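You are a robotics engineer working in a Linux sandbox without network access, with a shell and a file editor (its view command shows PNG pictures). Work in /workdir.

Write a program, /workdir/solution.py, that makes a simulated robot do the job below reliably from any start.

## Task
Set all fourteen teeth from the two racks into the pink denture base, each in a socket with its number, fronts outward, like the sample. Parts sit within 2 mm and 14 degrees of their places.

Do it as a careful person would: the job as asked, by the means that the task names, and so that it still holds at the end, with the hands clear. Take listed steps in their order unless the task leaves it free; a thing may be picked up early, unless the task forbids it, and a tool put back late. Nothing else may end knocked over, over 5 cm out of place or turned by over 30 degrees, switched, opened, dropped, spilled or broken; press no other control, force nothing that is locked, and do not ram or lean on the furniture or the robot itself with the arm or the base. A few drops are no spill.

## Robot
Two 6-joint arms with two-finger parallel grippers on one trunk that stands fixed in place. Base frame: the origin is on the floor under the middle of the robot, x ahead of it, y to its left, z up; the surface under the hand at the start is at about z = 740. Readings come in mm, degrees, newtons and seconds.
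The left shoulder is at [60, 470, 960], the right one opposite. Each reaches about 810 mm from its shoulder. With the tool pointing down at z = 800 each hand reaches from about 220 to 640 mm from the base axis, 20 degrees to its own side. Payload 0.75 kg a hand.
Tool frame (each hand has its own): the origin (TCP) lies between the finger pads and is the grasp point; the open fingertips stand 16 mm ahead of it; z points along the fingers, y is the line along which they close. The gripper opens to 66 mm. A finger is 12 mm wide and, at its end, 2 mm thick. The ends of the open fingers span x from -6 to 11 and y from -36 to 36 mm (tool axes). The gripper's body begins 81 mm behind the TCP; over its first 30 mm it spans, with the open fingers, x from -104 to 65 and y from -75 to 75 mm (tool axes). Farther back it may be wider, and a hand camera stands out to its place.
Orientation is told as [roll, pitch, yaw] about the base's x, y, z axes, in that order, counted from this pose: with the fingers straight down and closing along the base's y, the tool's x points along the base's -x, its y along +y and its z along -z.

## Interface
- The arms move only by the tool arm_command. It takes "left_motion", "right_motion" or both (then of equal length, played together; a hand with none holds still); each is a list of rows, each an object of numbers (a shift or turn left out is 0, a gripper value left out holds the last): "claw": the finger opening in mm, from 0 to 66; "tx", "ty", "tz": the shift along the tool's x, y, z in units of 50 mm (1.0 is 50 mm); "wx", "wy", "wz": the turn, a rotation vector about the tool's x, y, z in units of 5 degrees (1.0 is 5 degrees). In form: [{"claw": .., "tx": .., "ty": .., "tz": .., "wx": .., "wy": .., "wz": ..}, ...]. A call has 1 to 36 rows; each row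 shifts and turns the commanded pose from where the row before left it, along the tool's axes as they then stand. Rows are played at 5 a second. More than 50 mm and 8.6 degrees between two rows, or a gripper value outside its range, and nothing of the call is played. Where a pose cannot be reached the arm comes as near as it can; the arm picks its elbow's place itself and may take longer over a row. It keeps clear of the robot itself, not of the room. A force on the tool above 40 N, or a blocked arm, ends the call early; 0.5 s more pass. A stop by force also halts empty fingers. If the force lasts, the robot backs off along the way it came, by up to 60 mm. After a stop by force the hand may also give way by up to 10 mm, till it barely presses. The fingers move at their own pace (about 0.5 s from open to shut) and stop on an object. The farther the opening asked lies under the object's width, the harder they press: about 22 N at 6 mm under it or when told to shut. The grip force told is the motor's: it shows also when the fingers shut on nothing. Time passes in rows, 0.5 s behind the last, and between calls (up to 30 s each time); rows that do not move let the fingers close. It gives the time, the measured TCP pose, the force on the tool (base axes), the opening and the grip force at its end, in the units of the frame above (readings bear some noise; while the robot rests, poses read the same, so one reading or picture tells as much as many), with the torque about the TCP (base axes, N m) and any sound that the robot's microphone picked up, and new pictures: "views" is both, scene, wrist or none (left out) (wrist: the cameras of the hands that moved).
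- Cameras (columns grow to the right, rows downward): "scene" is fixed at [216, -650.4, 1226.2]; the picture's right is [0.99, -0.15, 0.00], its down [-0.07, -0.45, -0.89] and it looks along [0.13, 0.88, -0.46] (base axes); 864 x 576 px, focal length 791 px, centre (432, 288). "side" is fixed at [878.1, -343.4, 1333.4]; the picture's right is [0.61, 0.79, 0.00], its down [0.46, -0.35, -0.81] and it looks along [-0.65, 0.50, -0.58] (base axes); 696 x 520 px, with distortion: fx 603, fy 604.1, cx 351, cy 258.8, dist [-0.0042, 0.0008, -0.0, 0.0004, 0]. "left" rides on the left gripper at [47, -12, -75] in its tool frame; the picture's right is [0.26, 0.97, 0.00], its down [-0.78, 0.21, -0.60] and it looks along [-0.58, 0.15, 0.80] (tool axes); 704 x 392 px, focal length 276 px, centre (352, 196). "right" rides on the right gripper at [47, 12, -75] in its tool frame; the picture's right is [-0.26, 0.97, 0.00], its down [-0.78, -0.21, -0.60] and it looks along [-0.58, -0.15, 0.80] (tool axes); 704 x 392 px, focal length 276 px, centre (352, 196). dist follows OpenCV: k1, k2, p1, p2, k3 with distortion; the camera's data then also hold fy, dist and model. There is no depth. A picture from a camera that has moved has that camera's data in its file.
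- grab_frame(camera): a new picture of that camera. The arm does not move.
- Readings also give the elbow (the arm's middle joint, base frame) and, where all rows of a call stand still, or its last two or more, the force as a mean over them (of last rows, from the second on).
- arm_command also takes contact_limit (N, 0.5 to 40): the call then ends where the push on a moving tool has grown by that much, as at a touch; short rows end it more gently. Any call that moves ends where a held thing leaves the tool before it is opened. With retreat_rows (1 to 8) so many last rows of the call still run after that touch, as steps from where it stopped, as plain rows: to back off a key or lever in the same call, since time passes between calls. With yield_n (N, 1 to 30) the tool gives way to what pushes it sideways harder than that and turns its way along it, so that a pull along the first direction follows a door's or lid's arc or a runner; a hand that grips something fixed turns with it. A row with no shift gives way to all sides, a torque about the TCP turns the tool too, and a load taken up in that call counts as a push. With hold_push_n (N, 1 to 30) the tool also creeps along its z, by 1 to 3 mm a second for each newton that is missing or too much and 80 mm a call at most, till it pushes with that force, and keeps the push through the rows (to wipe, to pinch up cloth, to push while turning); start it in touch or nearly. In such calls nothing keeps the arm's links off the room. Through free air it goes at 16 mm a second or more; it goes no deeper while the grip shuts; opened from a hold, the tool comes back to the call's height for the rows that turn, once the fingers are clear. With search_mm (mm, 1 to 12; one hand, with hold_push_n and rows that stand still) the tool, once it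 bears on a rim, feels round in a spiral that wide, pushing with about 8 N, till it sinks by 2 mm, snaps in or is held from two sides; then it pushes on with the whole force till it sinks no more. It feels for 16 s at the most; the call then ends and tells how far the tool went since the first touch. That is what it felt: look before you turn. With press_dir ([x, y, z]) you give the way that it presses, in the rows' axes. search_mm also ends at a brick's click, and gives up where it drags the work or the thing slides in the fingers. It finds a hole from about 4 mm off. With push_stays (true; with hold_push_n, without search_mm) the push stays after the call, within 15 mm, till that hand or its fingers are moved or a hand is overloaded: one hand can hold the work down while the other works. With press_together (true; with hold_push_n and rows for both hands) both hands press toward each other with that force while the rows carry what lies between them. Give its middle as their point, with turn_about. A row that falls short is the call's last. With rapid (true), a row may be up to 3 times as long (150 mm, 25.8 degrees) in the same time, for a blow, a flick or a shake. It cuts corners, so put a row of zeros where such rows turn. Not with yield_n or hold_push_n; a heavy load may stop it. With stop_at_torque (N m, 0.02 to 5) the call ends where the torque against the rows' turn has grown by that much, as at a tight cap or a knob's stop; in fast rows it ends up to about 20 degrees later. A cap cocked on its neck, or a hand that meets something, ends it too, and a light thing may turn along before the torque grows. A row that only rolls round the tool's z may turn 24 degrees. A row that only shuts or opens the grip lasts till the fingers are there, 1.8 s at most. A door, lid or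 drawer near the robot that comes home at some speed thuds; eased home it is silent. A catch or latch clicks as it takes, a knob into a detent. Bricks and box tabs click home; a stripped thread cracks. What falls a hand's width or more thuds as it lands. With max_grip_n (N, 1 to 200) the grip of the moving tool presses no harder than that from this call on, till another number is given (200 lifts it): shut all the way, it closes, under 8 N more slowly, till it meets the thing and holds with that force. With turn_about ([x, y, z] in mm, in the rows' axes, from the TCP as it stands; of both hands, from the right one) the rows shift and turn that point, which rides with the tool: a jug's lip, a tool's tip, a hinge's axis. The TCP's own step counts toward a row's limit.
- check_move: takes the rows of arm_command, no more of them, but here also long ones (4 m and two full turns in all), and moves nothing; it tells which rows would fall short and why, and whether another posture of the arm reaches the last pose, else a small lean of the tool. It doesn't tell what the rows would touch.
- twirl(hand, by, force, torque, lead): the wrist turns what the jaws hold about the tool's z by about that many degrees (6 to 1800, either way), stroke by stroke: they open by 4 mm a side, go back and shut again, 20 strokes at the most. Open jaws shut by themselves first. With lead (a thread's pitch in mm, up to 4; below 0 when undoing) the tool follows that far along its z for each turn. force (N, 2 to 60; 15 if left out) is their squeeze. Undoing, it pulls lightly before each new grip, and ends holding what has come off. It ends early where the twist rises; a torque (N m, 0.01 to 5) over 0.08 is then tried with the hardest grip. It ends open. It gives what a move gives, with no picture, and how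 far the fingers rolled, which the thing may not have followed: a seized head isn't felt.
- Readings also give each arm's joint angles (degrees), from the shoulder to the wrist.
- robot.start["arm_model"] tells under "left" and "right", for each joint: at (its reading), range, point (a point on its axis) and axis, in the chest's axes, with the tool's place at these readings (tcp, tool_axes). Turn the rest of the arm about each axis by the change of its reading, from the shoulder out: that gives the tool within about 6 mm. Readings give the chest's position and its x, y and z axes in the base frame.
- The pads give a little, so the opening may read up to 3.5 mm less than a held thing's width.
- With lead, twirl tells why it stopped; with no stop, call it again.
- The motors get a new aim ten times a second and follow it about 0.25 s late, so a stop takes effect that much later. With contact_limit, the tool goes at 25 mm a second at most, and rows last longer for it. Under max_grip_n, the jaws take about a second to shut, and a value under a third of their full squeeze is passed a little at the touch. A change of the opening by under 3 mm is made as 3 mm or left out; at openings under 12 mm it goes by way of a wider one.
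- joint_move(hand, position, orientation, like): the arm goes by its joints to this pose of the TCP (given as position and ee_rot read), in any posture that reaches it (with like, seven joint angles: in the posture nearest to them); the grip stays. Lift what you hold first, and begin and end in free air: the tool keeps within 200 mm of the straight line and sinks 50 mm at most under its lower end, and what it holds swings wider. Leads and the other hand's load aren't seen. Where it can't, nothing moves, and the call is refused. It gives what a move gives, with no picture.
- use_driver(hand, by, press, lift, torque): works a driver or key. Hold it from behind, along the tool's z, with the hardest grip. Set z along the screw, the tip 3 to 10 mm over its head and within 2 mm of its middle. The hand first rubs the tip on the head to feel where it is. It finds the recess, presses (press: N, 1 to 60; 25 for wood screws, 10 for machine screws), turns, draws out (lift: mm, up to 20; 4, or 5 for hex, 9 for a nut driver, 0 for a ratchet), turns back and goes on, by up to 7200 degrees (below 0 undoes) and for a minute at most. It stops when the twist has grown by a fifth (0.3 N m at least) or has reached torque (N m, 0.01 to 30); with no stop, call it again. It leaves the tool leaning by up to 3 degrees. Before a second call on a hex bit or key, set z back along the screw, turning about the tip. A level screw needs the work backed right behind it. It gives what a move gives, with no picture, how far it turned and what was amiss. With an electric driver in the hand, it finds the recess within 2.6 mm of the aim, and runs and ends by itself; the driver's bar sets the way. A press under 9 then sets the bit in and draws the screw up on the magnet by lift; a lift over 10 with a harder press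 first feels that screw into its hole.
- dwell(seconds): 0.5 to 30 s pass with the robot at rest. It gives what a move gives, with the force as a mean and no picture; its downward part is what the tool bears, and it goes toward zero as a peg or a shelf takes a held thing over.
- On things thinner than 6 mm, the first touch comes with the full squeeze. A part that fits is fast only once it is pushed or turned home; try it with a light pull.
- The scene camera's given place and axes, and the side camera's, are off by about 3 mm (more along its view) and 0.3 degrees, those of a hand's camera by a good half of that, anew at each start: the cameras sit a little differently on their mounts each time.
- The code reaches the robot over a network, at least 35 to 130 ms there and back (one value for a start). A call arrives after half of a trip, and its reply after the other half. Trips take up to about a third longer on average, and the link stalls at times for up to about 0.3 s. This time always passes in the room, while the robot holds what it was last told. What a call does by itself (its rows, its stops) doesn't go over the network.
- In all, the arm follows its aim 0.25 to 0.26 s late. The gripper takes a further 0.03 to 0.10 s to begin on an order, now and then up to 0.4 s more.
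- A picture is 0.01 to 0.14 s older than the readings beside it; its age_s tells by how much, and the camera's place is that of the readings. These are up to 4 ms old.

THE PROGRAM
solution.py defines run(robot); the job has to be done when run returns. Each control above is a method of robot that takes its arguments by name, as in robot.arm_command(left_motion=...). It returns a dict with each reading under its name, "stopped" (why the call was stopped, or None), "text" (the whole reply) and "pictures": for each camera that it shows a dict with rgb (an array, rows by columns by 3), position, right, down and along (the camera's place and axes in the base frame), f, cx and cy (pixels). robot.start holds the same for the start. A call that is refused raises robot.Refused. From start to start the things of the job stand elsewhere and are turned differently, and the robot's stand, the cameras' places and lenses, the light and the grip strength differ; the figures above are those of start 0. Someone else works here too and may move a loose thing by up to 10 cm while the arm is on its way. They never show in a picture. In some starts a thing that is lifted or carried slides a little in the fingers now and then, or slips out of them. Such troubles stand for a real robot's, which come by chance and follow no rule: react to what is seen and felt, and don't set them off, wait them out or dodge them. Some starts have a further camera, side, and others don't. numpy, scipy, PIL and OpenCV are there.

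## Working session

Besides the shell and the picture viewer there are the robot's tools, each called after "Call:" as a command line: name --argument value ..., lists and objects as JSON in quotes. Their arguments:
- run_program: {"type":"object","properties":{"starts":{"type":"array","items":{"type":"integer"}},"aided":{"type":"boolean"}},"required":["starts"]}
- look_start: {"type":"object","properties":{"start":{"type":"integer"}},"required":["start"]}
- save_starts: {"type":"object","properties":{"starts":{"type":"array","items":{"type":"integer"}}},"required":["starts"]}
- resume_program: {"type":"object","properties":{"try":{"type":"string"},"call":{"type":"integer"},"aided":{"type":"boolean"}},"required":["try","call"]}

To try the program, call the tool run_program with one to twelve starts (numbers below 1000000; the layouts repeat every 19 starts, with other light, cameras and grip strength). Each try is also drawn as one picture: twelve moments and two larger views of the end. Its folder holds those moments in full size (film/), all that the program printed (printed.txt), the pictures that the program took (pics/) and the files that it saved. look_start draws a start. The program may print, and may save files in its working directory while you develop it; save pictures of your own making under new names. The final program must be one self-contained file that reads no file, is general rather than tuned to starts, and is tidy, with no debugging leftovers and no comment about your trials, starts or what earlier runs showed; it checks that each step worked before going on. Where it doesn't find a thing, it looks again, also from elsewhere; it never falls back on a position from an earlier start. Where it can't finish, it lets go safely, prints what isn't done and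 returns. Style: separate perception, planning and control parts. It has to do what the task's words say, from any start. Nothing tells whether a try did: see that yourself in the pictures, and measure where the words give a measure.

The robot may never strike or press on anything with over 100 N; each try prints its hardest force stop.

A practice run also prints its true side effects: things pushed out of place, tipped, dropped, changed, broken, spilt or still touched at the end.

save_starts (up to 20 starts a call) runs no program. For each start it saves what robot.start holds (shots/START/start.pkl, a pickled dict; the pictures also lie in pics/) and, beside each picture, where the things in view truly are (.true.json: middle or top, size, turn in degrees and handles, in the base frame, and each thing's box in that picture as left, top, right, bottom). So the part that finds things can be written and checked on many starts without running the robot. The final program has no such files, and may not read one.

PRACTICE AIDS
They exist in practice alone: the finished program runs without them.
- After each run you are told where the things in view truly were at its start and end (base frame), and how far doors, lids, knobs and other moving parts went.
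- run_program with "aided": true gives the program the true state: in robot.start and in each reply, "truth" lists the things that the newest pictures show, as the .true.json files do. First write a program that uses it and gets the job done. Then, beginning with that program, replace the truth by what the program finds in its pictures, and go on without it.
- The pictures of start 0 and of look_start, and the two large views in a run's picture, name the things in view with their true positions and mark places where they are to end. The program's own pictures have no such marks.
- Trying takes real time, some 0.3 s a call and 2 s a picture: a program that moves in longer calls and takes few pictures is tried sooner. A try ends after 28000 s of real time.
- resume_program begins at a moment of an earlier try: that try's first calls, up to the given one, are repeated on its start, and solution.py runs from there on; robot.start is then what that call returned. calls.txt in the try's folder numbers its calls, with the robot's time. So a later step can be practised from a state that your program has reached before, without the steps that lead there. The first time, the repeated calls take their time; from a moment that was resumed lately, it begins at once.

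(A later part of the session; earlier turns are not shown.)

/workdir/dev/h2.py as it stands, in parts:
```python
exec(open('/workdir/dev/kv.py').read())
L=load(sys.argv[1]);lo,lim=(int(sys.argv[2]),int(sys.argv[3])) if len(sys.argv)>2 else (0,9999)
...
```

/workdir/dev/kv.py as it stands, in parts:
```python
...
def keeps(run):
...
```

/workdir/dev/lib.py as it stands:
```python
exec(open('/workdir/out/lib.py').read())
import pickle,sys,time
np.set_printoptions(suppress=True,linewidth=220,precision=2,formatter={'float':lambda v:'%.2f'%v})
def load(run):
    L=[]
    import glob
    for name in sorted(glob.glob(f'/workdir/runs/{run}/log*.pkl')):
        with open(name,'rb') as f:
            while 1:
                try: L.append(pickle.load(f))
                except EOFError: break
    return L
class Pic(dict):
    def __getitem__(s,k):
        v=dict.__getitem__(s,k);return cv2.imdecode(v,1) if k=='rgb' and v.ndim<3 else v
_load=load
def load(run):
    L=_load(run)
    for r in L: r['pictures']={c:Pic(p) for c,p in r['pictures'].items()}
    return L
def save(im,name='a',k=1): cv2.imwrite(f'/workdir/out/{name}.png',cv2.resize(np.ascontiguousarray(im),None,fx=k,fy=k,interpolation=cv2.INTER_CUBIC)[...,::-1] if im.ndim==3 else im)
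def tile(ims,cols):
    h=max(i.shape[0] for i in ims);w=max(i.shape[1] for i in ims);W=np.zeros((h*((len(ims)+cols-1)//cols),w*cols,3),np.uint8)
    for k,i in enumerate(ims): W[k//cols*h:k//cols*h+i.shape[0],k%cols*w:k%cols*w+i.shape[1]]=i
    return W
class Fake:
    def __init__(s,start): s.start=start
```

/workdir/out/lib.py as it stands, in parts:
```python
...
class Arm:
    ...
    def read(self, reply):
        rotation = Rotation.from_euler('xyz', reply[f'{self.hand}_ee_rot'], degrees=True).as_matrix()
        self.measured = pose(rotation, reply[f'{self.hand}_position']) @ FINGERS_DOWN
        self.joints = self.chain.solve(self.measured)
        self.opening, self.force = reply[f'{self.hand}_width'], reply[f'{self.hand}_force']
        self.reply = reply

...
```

```bash
cd /workdir; export OMP_NUM_THREADS=1; cat dev/h2.py dev/h3.py; python3 dev/h2.py 022_start49 485 520; grep -n -i -E "sound|thud|heard" runs/022_start49/out.txt | head; python3 - <<'E'
exec(open('/workdir/dev/kv.py').read())
L,K,ch=keeps('022_start49')
for n in range(490,497):
    print(n, L[n].get('text','')[:700].replace('\n',' | '))
    print(L[n]['kw'])
E
```

```text
exec(open('/workdir/dev/kv.py').read())
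L=load(sys.argv[1]);lo,lim=(int(sys.argv[2]),int(sys.argv[3])) if len(sys.argv)>2 else (0,9999)
known=[]  # [name,centre,yaw,tilt,lastseen]
for n,r in enumerate(L[:lim]):
    tips=[carry(measured(r,h),FINGERTIP) for h in('left','right') if h+'_position' in r]
    for t in (r.get('truth') or []) if r['pictures'] else []:
        c=np.array(t['centre']);t.setdefault('yaw',0);t.setdefault('tilt',0)
        if any(length(c-p)<22 for p in tips) and c[2]>752: continue
        same=[k for k in known if k[0]==t['name'] and length(k[1]-c)<2.1 and abs(k[3]-t['tilt'])<8 and abs(wrap(k[2]-t['yaw']))<10]
        if same: same[0][4]=n;continue
        old=sorted([k for k in known if k[0]==t['name']],key=lambda k:length(k[1]-c))
        if n>max(lo,45) and old: print(n,t['name'],c.astype(int),int(t['yaw']),t['tilt'],'| nearest',old[0][1].astype(int),int(old[0][2]),old[0][3],'last seen',old[0][4])
        known.append([t['name'],c,t['yaw'],t['tilt'],n])
exec(open('/workdir/dev/kv.py').read())
L=load(sys.argv[1]);ims=[]
for n in map(int,sys.argv[2:]):
    for c,p in L[n]['pictures'].items():
        im=np.ascontiguousarray(p['rgb']);im=np.clip(im*(200/np.percentile(im,90)),0,255).astype(np.uint8);cv2.putText(im,str(n),(4,14),0,.5,(0,255,0),1);ims.append(im)
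save(tile(ims,2))
494 premolar [242  81 665] -132 44 | nearest [389   1 748] -49 0 last seen 271
500 premolar [173 330   2] -66 81 | nearest [242  81 665] -132 44 last seen 494
490 time: 1002.3 | left_position: [340.0, 420.4, 972.3] | left_ee_rot: [0.1, 0.1, -10.0] | left_force: [-2.5, 0.3, 1.3] | left_mean force: [-1.15, 0.46, 1.4] | left_torque: [0.01, -0.04, -0.02] | left_width: 65.6 | left_grasp_force: 0.0 | left_joint angles: [10.1, -11.2, 0.0, 119.4, -0.1, 72.0, 0.1] | left_elbow: [60.0, 470.0, 1266.1] | right_position: [513.9, -80.8, 764.8] | right_ee_rot: [-4.1, -33.9, 41.6] | right_force: [-2.0, -2.2, 0.4] | right_mean force: [-1.35, -2.2, 0.07] | right_torque: [0.11, -0.05, 0.01] | right_width: 6.8 | right_grasp_force: 32.9 | right_joint angles: [42.0, 46.3, 0.0, 84.1, -15.5, 16.4, 15.3] | right_elbow: [252.0, -297.0, 1124.0] | right joints allow a turn about the tool's z of: [160.0, -190.0] | ches
{'right_motion': [{'tx': 0.0, 'ty': -2.2737367544323206e-15, 'tz': 3.4106051316484808e-15, 'wx': 1.072900001479299e-15, 'wy': 5.0092698471652176e-15, 'wz': 1.868200443660087e-15, 'claw': 0.0}, {'tx': 0.0, 'ty': 0.0, 'tz': 0.0, 'wx': 0.0, 'wy': 0.0, 'wz': 0.0}], 'views': 'none'}
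491 time: 1003.9 | left_position: [340.0, 420.2, 972.5] | left_ee_rot: [0.1, 0.2, -10.0] | left_force: [-1.4, 0.9, 1.4] | left_torque: [-0.03, -0.03, 0.02] | left_width: 65.6 | left_grasp_force: 0.1 | left_joint angles: [10.1, -11.2, 0.0, 119.4, -0.1, 72.0, 0.1] | left_elbow: [60.0, 470.0, 1266.1] | right_position: [514.8, -80.8, 796.2] | right_ee_rot: [-4.1, -34.0, 41.4] | right_force: [-0.1, -1.0, -1.6] | right_torque: [0.15, -0.17, 0.06] | right_width: 6.8 | right_grasp_force: 33.0 | right_joint angles: [42.1, 42.5, 0.0, 84.2, -13.4, 19.9, 13.2] | right_elbow: [242.9, -304.9, 1140.9] | right joints allow a turn about the tool's z of: [160.0, -190.0] | chest position: [0.0, 0.0, 960.1] | chest axes: [[1.0, 0.0, 0.0], [0.0, 1.0, 0.
{'right_motion': [{'tx': -0.2642271386587868, 'ty': -0.040176449092648454, 'tz': -0.3396099330612276, 'wx': 0.07881534139925647, 'wy': -0.13795207499047482, 'wz': 0.02684512233192597}, {'tx': -0.11259576352936165, 'ty': -0.015062689518869092, 'tz': -0.16573642608912792, 'wx': 0.009992287117638773, 'wy': -0.0010378925966807073, 'wz': 0.003410145762512512}, {'tx': -0.11260861487697184, 'ty': -0.015273254850635567, 'tz': -0.16573981470424543, 'wx': 0.010270588941923398, 'wy': -0.0010449484889621123, 'wz': 0.003726240413576586}, {'tx': 0.0, 'ty': 0.0, 'tz': 0.0, 'wx': 0.0, 'wy': 0.0, 'wz': 0.0}, {'tx': 0.1286169141112782, 'ty': 0.011959782564133548, 'tz': 0.1726544221518452, 'wx': 0.0026363789075343224, 'wy': 0.11853722947179615, 'wz': -0.02057679992812337}], 'views': 'wrist'}
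492 time: 1006.6 | left_position: [339.9, 420.2, 972.3] | left_ee_rot: [0.1, 0.2, -10.0] | left_force: [-0.8, 0.9, -0.1] | left_torque: [0.0, -0.03, 0.0] | left_width: 65.6 | left_grasp_force: 0.0 | left_joint angles: [10.1, -11.2, 0.0, 119.5, -0.1, 72.0, 0.1] | left_elbow: [60.0, 470.0, 1266.1] | right_position: [438.5, 58.2, 865.0] | right_ee_rot: [0.0, -18.5, 40.7] | right_force: [-5.6, -7.2, -1.4] | right_torque: [0.03, 0.02, 0.0] | right_width: 6.8 | right_grasp_force: 33.4 | right_joint angles: [55.8, 59.4, 0.0, 31.9, -5.0, 70.9, 16.0] | right_elbow: [222.1, -230.9, 1061.0] | right joints allow a turn about the tool's z of: [160.0, -190.0] | chest position: [0.0, 0.0, 960.1] | chest axes: [[1.0, 0.0, 0.0], [0.0, 1.0, 0.0], [0.
{'right_motion': [{'tx': -1.2629771235814018, 'ty': 0.13306057066164156, 'tz': -1.0150716828709063, 'wx': -0.07049055050165134, 'wy': -1.1486101394076664, 'wz': 0.2259395808858354}, {'tx': 0.21857333139608273, 'ty': 0.5307454331391841, 'tz': 0.5285011195663435, 'wx': -0.039144975852632866, 'wy': 1.2662392395930386, 'wz': 0.03480053308989251}, {'tx': -0.16194453182778035, 'ty': 0.7757822171475129, 'tz': 0.06634110629176689, 'wx': -0.15665600912731917, 'wy': 1.0646330941603446, 'wz': 0.0491344180627898}, {'tx': 0.040492152257450016, 'ty': 0.824481708315866, 'tz': -0.043818913242844246, 'wx': -0.21610896398790252, 'wy': 1.127803629354664, 'wz': -0.05399389531186606}, {'tx': 0.12675739674345324, 'ty': 0.6116506917885283, 'tz': -0.13407128700437398, 'wx': -0.18972322791396315, 'wy': 0.8014607768073926, 'wz': -0.11583475381954031}, {'tx': 0.037668709906683945, 'ty': 0.2256240910349595, 'tz': -0.12485033418363856, 'wx': -0.08859889988652411, 'wy': 0.23096733589280763, 'wz': -0.05561694803015186}, {'tx': 0.0, 'ty': 0.0, 'tz': 0.0, 'wx': 0.0, 'wy': 0.0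, 'wz': 0.0}, {'tx': -0.12608947634452533, 'ty': -0.040516443467004136, 'tz': -0.22901342647132425, 'wx': -0.011521735779733087, 'wy': -0.24767202123394189, 'wz': -0.0040654382140248874}], 'views': 'wrist', 'rapid': True}
493 time: 1009.2 | left_position: [339.8, 420.2, 972.1] | left_ee_rot: [0.1, 0.3, -10.0] | left_force: [-1.7, -0.6, 0.3] | left_torque: [-0.04, -0.03, 0.01] | left_width: 65.6 | left_grasp_force: 0.1 | left_joint angles: [10.1, -11.2, 0.0, 119.5, -0.1, 72.0, 0.1] | left_elbow: [60.0, 470.0, 1266.1] | right_position: [472.4, 43.4, 853.5] | right_ee_rot: [-3.4, -35.7, 23.2] | right_force: [8.3, 12.0, -0.5] | right_torque: [-0.06, 0.11, -0.05] | right_width: 6.8 | right_grasp_force: 33.1 | right_joint angles: [57.9, 53.0, 0.0, 52.1, -29.7, 50.3, 50.0] | right_elbow: [206.0, -236.9, 1093.1] | right joints allow a turn about the tool's z of: [120.0, -220.0] | chest position: [0.0, 0.0, 960.1] | chest axes: [[1.0, 0.0, 0.0], [0.0, 1.0, 0.
{'right_motion': [{'tx': -0.1528811165760203, 'ty': -0.05021986409323063, 'tz': -0.24005395576523597, 'wx': 0.30864553383602883, 'wy': -0.5438672626239256, 'wz': 0.43942043854126733}, {'tx': -0.07628787162161188, 'ty': -0.21304843999125467, 'tz': 0.11631980329270392, 'wx': 0.8036156833949206, 'wy': -0.7618043007280113, 'wz': 0.9741184622218947}, {'tx': -0.08835815861723177, 'ty': -0.1857024027805136, 'tz': 0.10900689801545013, 'wx': 0.6906849040467862, 'wy': -1.050577235156113, 'wz': 0.9941490234645377}, {'tx': -0.062066063888710235, 'ty': -0.08287870730243639, 'tz': 0.046484573115768625, 'wx': 0.28211955272628864, 'wy': -0.885115139099495, 'wz': 0.6593462820218614}, {'tx': -0.0009067599756281197, 'ty': -0.016754472917484692, 'tz': 0.027427743800336656, 'wx': 0.05101008948092452, 'wy': -0.3141985311349313, 'wz': 0.2135198105448195},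 {'tx': 0.0, 'ty': 0.0, 'tz': 0.0, 'wx': 0.0, 'wy': 0.0, 'wz': 0.0}, {'tx': 0.16546828240336936, 'ty': -0.040709216906138865, 'tz': 0.20443161040890687, 'wx': 0.13103765407616547, 'wy': 0.2125593444557007, 'wz': -0.052054961027192606}], 'views': 'none', 'rapid': True}
494 time: 1010.7 | left_position: [339.7, 420.2, 972.0] | left_ee_rot: [0.1, 0.3, -10.0] | left_force: [-1.9, 0.9, -0.1] | left_torque: [-0.02, -0.04, -0.02] | left_width: 65.6 | left_grasp_force: 0.0 | left_joint angles: [10.1, -11.2, 0.0, 119.5, -0.1, 72.0, 0.1] | left_elbow: [60.0, 470.0, 1266.1] | right_position: [472.6, 44.5, 846.8] | right_ee_rot: [-3.4, -36.2, 23.2] | right_force: [0.7, 0.7, -0.5] | right_torque: [0.26, -0.08, 0.11] | right_width: 0.0 | right_grasp_force: 26.4 | right_joint angles: [57.9, 53.5, 0.0, 52.5, -30.5, 49.1, 50.9] | right_elbow: [207.2, -236.0, 1089.9] | right joints allow a turn about the tool's z of: [120.0, -220.0] | chest position: [0.0, 0.0, 960.1] | chest axes: [[1.0, 0.0, 0.0], [0.0, 1.0, 0.0
{'right_motion': [{'tx': 0.3829938671836021, 'ty': 0.01818047263652488, 'tz': 0.3943961833402534, 'wx': 0.1006913175553047, 'wy': 0.2143373875597543, 'wz': -0.16187997451085545}, {'tx': 0.0, 'ty': 0.0, 'tz': 0.0, 'wx': 0.0, 'wy': 0.0, 'wz': 0.0}, {'tx': -0.25911772036356295, 'ty': -0.011725125599762123, 'tz': -0.23763469288093575, 'wx': -0.1105101978913386, 'wy': -0.21197180033490054, 'wz': 0.15260781379756624}], 'views': 'wrist'}
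495 time: 1011.8 | left_position: [339.7, 420.2, 972.0] | left_ee_rot: [0.1, 0.3, -10.0] | left_force: [0.4, -0.6, 1.0] | left_torque: [0.08, 0.17, -0.02] | left_width: 65.6 | left_grasp_force: 0.0 | left_joint angles: [10.1, -11.2, 0.0, 119.5, -0.1, 72.0, 0.1] | left_elbow: [60.0, 470.0, 1266.1] | right_position: [473.0, 45.1, 851.7] | right_ee_rot: [-3.1, -36.5, 23.0] | right_force: [4.4, 7.7, -5.0] | right_torque: [0.06, -0.09, 0.06] | right_width: 0.0 | right_grasp_force: 25.3 | right_joint angles: [57.9, 53.1, 0.0, 52.5, -30.5, 49.1, 51.0] | right_elbow: [206.0, -236.1, 1092.9] | right joints allow a turn about the tool's z of: [120.0, -220.0] | chest position: [0.0, 0.0, 960.1] | chest axes: [[1.0, 0.0, 0.0], [0.0, 1.0, 0.0], 
{'right_motion': [{'tx': -0.36049770525395614, 'ty': 0.02262627969235382, 'tz': -0.3839543688399192, 'wx': -0.2091155302361834, 'wy': -0.36353452583595997, 'wz': 0.1749172307288345}, {'tx': 0.0, 'ty': 0.0, 'tz': 0.0, 'wx': 0.0, 'wy': 0.0, 'wz': 0.0}], 'views': 'none'}
496 time: 1013.0 | left_position: [339.7, 420.3, 971.7] | left_ee_rot: [0.1, 0.3, -10.0] | left_force: [1.4, -0.1, 0.7] | left_mean force: [0.45, -0.2, 0.91] | left_torque: [0.07, 0.16, 0.01] | left_width: 65.6 | left_grasp_force: 0.0 | left_joint angles: [10.1, -11.2, 0.0, 119.5, -0.1, 72.0, 0.1] | left_elbow: [60.0, 470.0, 1266.1] | right_position: [473.4, 45.5, 854.5] | right_ee_rot: [-2.7, -36.9, 22.7] | right_force: [10.4, 17.1, -2.7] | right_mean force: [9.52, 15.79, -2.61] | right_torque: [-0.17, 0.15, -0.11] | right_width: 8.2 | right_grasp_force: 0.1 | right_joint angles: [57.9, 52.7, 0.0, 52.8, -30.8, 48.8, 51.4] | right_elbow: [206.0, -237.0, 1094.0] | right joints allow a turn about the tool's z of: [120.0, -220.0] | chest
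{'right_motion': [{'tx': 0.0, 'ty': 5.684341886080802e-16, 'tz': 1.1368683772161603e-15, 'wx': -1.919508002374737e-15, 'wy': -7.40562006879392e-17, 'wz': -3.54013042927302e-16, 'claw': 8.0}, {'tx': 0.0, 'ty': 0.0, 'tz': 0.0, 'wx': 0.0, 'wy': 0.0, 'wz': 0.0}], 'views': 'none'}
```

```bash
cd /workdir; export OMP_NUM_THREADS=1; python3 dev/h3.py 022_start49 491 492 494 497; ls runs/022_start49; cat runs/022_start49/printed.txt | tail -20
```

```text
calls.txt
film
film.png
keep.pkl
log00.pkl
log01.pkl
log02.pkl
log03.pkl
log04.pkl
log05.pkl
out.txt
pics
printed.txt
solution.py
#934 t2369 STRAY premolar [501.8 56.2 792.4] yaw -131 tilt 103 u 0.39 lead 1.02 | TRUE molar d[0.2 -16.2 12.6] yaw 173 tilt 0
Not done: no tooth is seen to be set in socket 5 left.
wall 2557 cpu 560 mem 365
```

View /workdir/out/a.png

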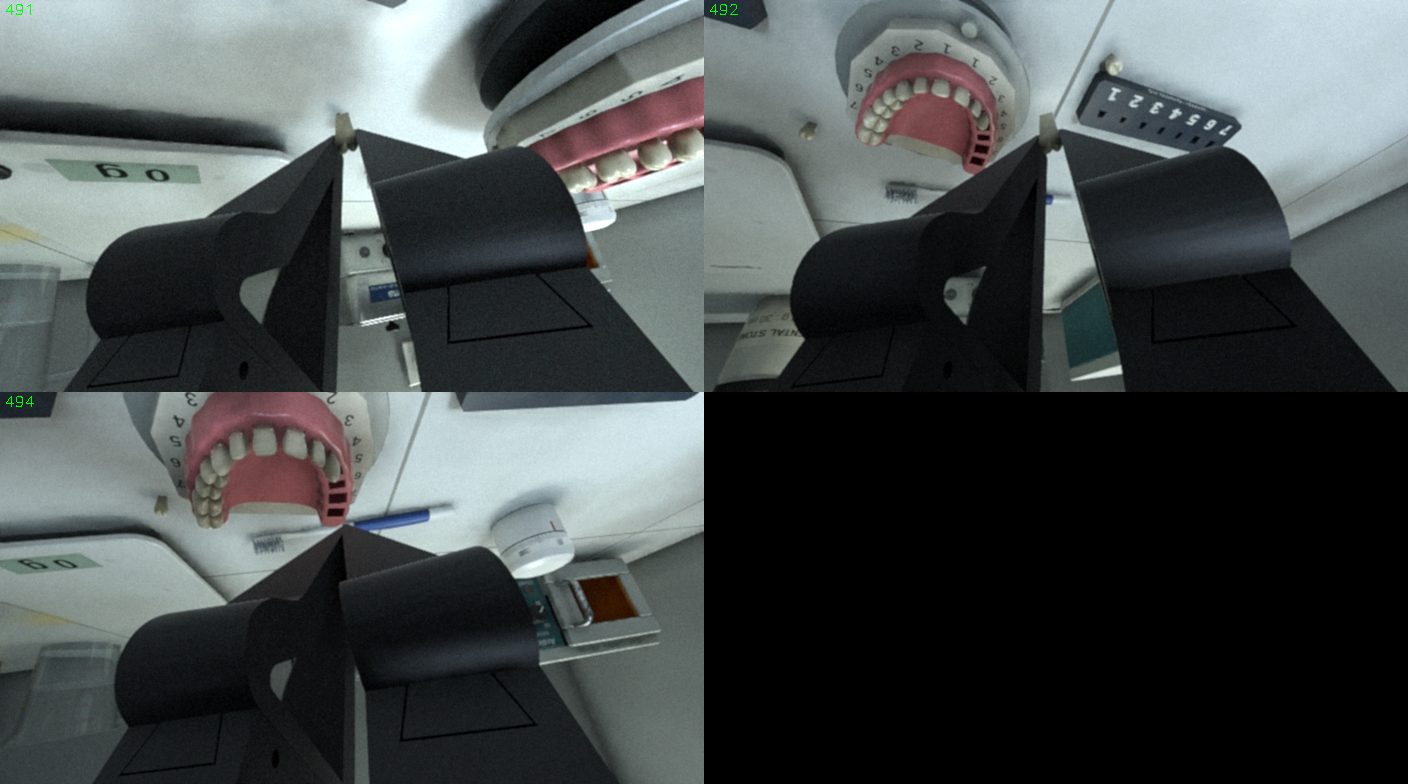

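```bash
cd /workdir; for f in runs/*/out.txt; do grep -H -A6 "left the tool" $f | grep -E "left the tool|examined|STRAY|search" | cut -c1-190; done | sed 's/runs\///; s/\/out.txt//' | head -80; grep -n "PINCH\|PAD_GIVE\|EMPTY" src/b_parts.py src/k_plan.py | head -20
```

```text
007_start0:STOP stopped in row 4 (left hand): the held thing left the tool; the commanded pose is now the measured one []
012_start0:#821 STOP stopped in row 9 (left hand): the held thing left the tool; the commanded pose is now the measured one []
012_start0:#821 t2236 TROUBLE the left arm stopped: stopped in row 9 (left hand): the held thing left the tool; the commanded pose is now the measured one
012_start0:Recovering: the left arm stopped: stopped in row 9 (left hand): the held thing left the tool; the commanded pose is now the measured one.
013_start12:#361 STOP stopped in row 1 (right hand): the held thing left the tool; the commanded pose is now the measured one []
013_start12:#361 t905 TROUBLE the right arm stopped: stopped in row 1 (right hand): the held thing left the tool; the commanded pose is now the measured one
013_start12:Recovering: the right arm stopped: stopped in row 1 (right hand): the held thing left the tool; the commanded pose is now the measured one.
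014_start17:#516 STOP stopped in row 4 (left hand): the held thing left the tool; the commanded pose is now the measured one []
014_start17:#516 t1079 TROUBLE the left arm stopped: stopped in row 4 (left hand): the held thing left the tool; the commanded pose is now the measured one
014_start17:Recovering: the left arm stopped: stopped in row 4 (left hand): the held thing left the tool; the commanded pose is now the measured one.
014_start17:#605 STOP stopped in row 2 (left hand): the held thing left the tool; the commanded pose is now the measured one []
014_start17:#605 t1220 TROUBLE the left arm stopped: stopped in row 2 (left hand): the held thing left the tool; the commanded pose is now the measured one
014_start17:Recovering: the left arm stopped: stopped in row 2 (left hand): the held thing left the tool; the commanded pose is now the measured one.
014_start3:#223 STOP stopped in row 3 (left hand): the held thing left the tool; the commanded pose is now the measured one []
014_start3:#223 t544 TROUBLE the left arm stopped: stopped in row 3 (left hand): the held thing left the tool; the commanded pose is now the measured one
014_start3:Recovering: the left arm stopped: stopped in row 3 (left hand): the held thing left the tool; the commanded pose is now the measured one.
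014_start3-#229 t556 search [561.1 344.9 824.4] ['molar', 'molar', 'premolar', 'canine', 'canine', 'lateral incisor', 'lateral incisor']
014_start9:#302 STOP stopped in row 3 (left hand): the held thing left the tool; the commanded pose is now the measured one []
014_start9:#302 t668 TROUBLE the left arm stopped: stopped in row 3 (left hand): the held thing left the tool; the commanded pose is now the measured one
014_start9:Recovering: the left arm stopped: stopped in row 3 (left hand): the held thing left the tool; the commanded pose is now the measured one.
015_start10:#105 STOP stopped in row 3 (right hand): the held thing left the tool; the commanded pose is now the measured one []
015_start10:#105 t326 TROUBLE the right arm stopped: stopped in row 3 (right hand): the held thing left the tool; the commanded pose is now the measured one
015_start10:Recovering: the right arm stopped: stopped in row 3 (right hand): the held thing left the tool; the commanded pose is now the measured one.
015_start10:#298 STOP stopped in row 3 (right hand): the held thing left the tool; the commanded pose is now the measured one []
015_start10:#298 t614 TROUBLE the right arm stopped: stopped in row 3 (right hand): the held thing left the tool; the commanded pose is now the measured one
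015_start10:Recovering: the right arm stopped: stopped in row 3 (right hand): the held thing left the tool; the commanded pose is now the measured one.
015_start13:#195 STOP stopped in row 3 (left hand): the held thing left the tool; the commanded pose is now the measured one []
015_start13:#195 t480 TROUBLE the left arm stopped: stopped in row 3 (left hand): the held thing left the tool; the commanded pose is now the measured one
015_start13:Recovering: the left arm stopped: stopped in row 3 (left hand): the held thing left the tool; the commanded pose is now the measured one.
015_start9:#321 STOP stopped in row 3 (left hand): the held thing left the tool; the commanded pose is now the measured one []
015_start9:#321 t758 TROUBLE the left arm stopped: stopped in row 3 (left hand): the held thing left the tool; the commanded pose is now the measured one
015_start9:Recovering: the left arm stopped: stopped in row 3 (left hand): the held thing left the tool; the commanded pose is now the measured one.
016_start12:#211 STOP stopped in row 3 (right hand): the held thing left the tool; the commanded pose is now the measured one []
016_start12:#211 t521 TROUBLE the right arm stopped: stopped in row 3 (right hand): the held thing left the tool; the commanded pose is now the measured one
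016_start12:Recovering: the right arm stopped: stopped in row 3 (right hand): the held thing left the tool; the commanded pose is now the measured one.
016_start12:#281 STOP stopped in row 3 (right hand): the held thing left the tool; the commanded pose is now the measured one []
016_start12:#281 t631 TROUBLE the right arm stopped: stopped in row 3 (right hand): the held thing left the tool; the commanded pose is now the measured one
016_start12:Recovering: the right arm stopped: stopped in row 3 (right hand): the held thing left the tool; the commanded pose is now the measured one.
016_start1901:#779 STOP stopped in row 3 (left hand): the held thing left the tool; the commanded pose is now the measured one []
016_start1901:#779 t1854 TROUBLE the left arm stopped: stopped in row 3 (left hand): the held thing left the tool; the commanded pose is now the measured one
016_start1901:Recovering: the left arm stopped: stopped in row 3 (left hand): the held thing left the tool; the commanded pose is now the measured one.
016_start1906:#716 STOP stopped in row 3 (left hand): the held thing left the tool; the commanded pose is now the measured one []
016_start1906:#716 t1721 TROUBLE the left arm stopped: stopped in row 3 (left hand): the held thing left the tool; the commanded pose is now the measured one
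016_start1906:Recovering: the left arm stopped: stopped in row 3 (left hand): the held thing left the tool; the commanded pose is now the measured one.
017_start23:#661 STOP stopped in row 3 (left hand): the held thing left the tool; the commanded pose is now the measured one []
017_start23:#661 t1253 TROUBLE the left arm stopped: stopped in row 3 (left hand): the held thing left the tool; the commanded pose is now the measured one
017_start23:Recovering: the left arm stopped: stopped in row 3 (left hand): the held thing left the tool; the commanded pose is now the measured one.
017_start23-#667 t1266 search [471.5 -29.7 821.3] ['canine']
017_start23-#676 t1292 examined canine [425.6 -104.8 742.7] yaw -114 tilt 80 3 u 0.15 lead 1.47 dz -7.7 | TRUE canine d[-6.6 11.8 0.3] yaw -52 tilt 84
017_start31:#352 STOP stopped in row 3 (right hand): the held thing left the tool; the commanded pose is now the measured one []
017_start31:#352 t732 TROUBLE the right arm stopped: stopped in row 3 (right hand): the held thing left the tool; the commanded pose is now the measured one
017_start31:Recovering: the right arm stopped: stopped in row 3 (right hand): the held thing left the tool; the commanded pose is now the measured one.
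017_start31:#639 STOP stopped in row 4 (right hand): the held thing left the tool; the commanded pose is now the measured one []
017_start31:#639 t1255 TROUBLE the right arm stopped: stopped in row 4 (right hand): the held thing left the tool; the commanded pose is now the measured one
017_start31:Recovering: the right arm stopped: stopped in row 4 (right hand): the held thing left the tool; the commanded pose is now the measured one.
017_start33:#694 STOP stopped in row 3 (right hand): the held thing left the tool; the commanded pose is now the measured one []
017_start33:#694 t1432 TROUBLE the right arm stopped: stopped in row 3 (right hand): the held thing left the tool; the commanded pose is now the measured one
017_start33:Recovering: the right arm stopped: stopped in row 3 (right hand): the held thing left the tool; the commanded pose is now the measured one.
018_start26:#376 STOP stopped in row 3 (left hand): the held thing left the tool; the commanded pose is now the measured one []
018_start26:#376 t844 TROUBLE the left arm stopped: stopped in row 3 (left hand): the held thing left the tool; the commanded pose is now the measured one
018_start26:Recovering: the left arm stopped: stopped in row 3 (left hand): the held thing left the tool; the commanded pose is now the measured one.
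018_start26:#994 STOP stopped in row 2 (left hand): the held thing left the tool; the commanded pose is now the measured one []
018_start26:#994 t2751 TROUBLE the left arm stopped: stopped in row 2 (left hand): the held thing left the tool; the commanded pose is now the measured one
018_start26:Recovering: the left arm stopped: stopped in row 2 (left hand): the held thing left the tool; the commanded pose is now the measured one.
018_start26-#998 t2758 search [305.0 142.7 742.2] ['lateral incisor', 'molar']
018_start26-#1005 t2779 examined molar [304.6 144.7 743.8] yaw -81 tilt 82 3 u 0.19 lead 1.02 dz -6.2 
018_start26-#1006 t2791 examined molar [305.3 144.5 744.2] yaw -78 tilt 81 4 u 0.19 lead 1.08 dz -6.3 
018_start26-#1007 t2807 examined molar [305.4 144.7 744.0] yaw -80 tilt 83 5 u 0.20 lead 1.04 dz -6.1 
018_start26-#1008 t2831 examined molar [305.4 144.9 743.9] yaw -80 tilt 83 6 u 0.22 lead 1.06 dz -6.3 
018_start26-#1014 t2874 examined premolar [402.0 -117.8 751.4] yaw -178 tilt 85 3 u 0.72 lead 1.01 dz 2.4 
022_start39:#584 STOP stopped in row 10 (left hand): the held thing left the tool; the commanded pose is now the measured one []
022_start39:#584 t1244 TROUBLE the left arm stopped: stopped in row 10 (left hand): the held thing left the tool; the commanded pose is now the measured one
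022_start39:Recovering: the left arm stopped: stopped in row 10 (left hand): the held thing left the tool; the commanded pose is now the measured one.
022_start39-#589 t1252 search [522.6 202.8 837.4] ['premolar']
022_start39-#597 t1274 examined premolar [548.3 69.8 742.8] yaw -62 tilt 81 3 u 0.12 lead 2.38 dz -6.9 | TRUE premola d[0.7 1.2 0.2] yaw 113 tilt 80
022_start49:#494 STOP stopped in row 3 (right hand): the held thing left the tool; the commanded pose is now the measured one []
022_start49:#494 t1011 TROUBLE the right arm stopped: stopped in row 3 (right hand): the held thing left the tool; the commanded pose is now the measured one
022_start49:Recovering: the right arm stopped: stopped in row 3 (right hand): the held thing left the tool; the commanded pose is now the measured one.
022_start49-#499 t1020 search [477.6 44.4 831.8] ['premolar']
src/b_parts.py:35:EMPTY = 0.7         # fingers that shut to within this of what was asked hold nothing
src/b_parts.py:36:PINCH = 2.2         # asked to shut this much under a tooth's width, the fingers hold it gently
src/b_parts.py:37:PAD_GIVE = 1.2      # by how much the opening reads less than a held tooth's width
src/k_plan.py:345:    return holds[np.argmin(np.abs(opening + PAD_GIVE - holds.width) + 0.4 * (turns > 0))]
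src/k_plan.py:351:    outlines = (carry(mouth @ hold.tool, finger_points(hold.width - PAD_GIVE + play)) for play in (0, *plays))
```

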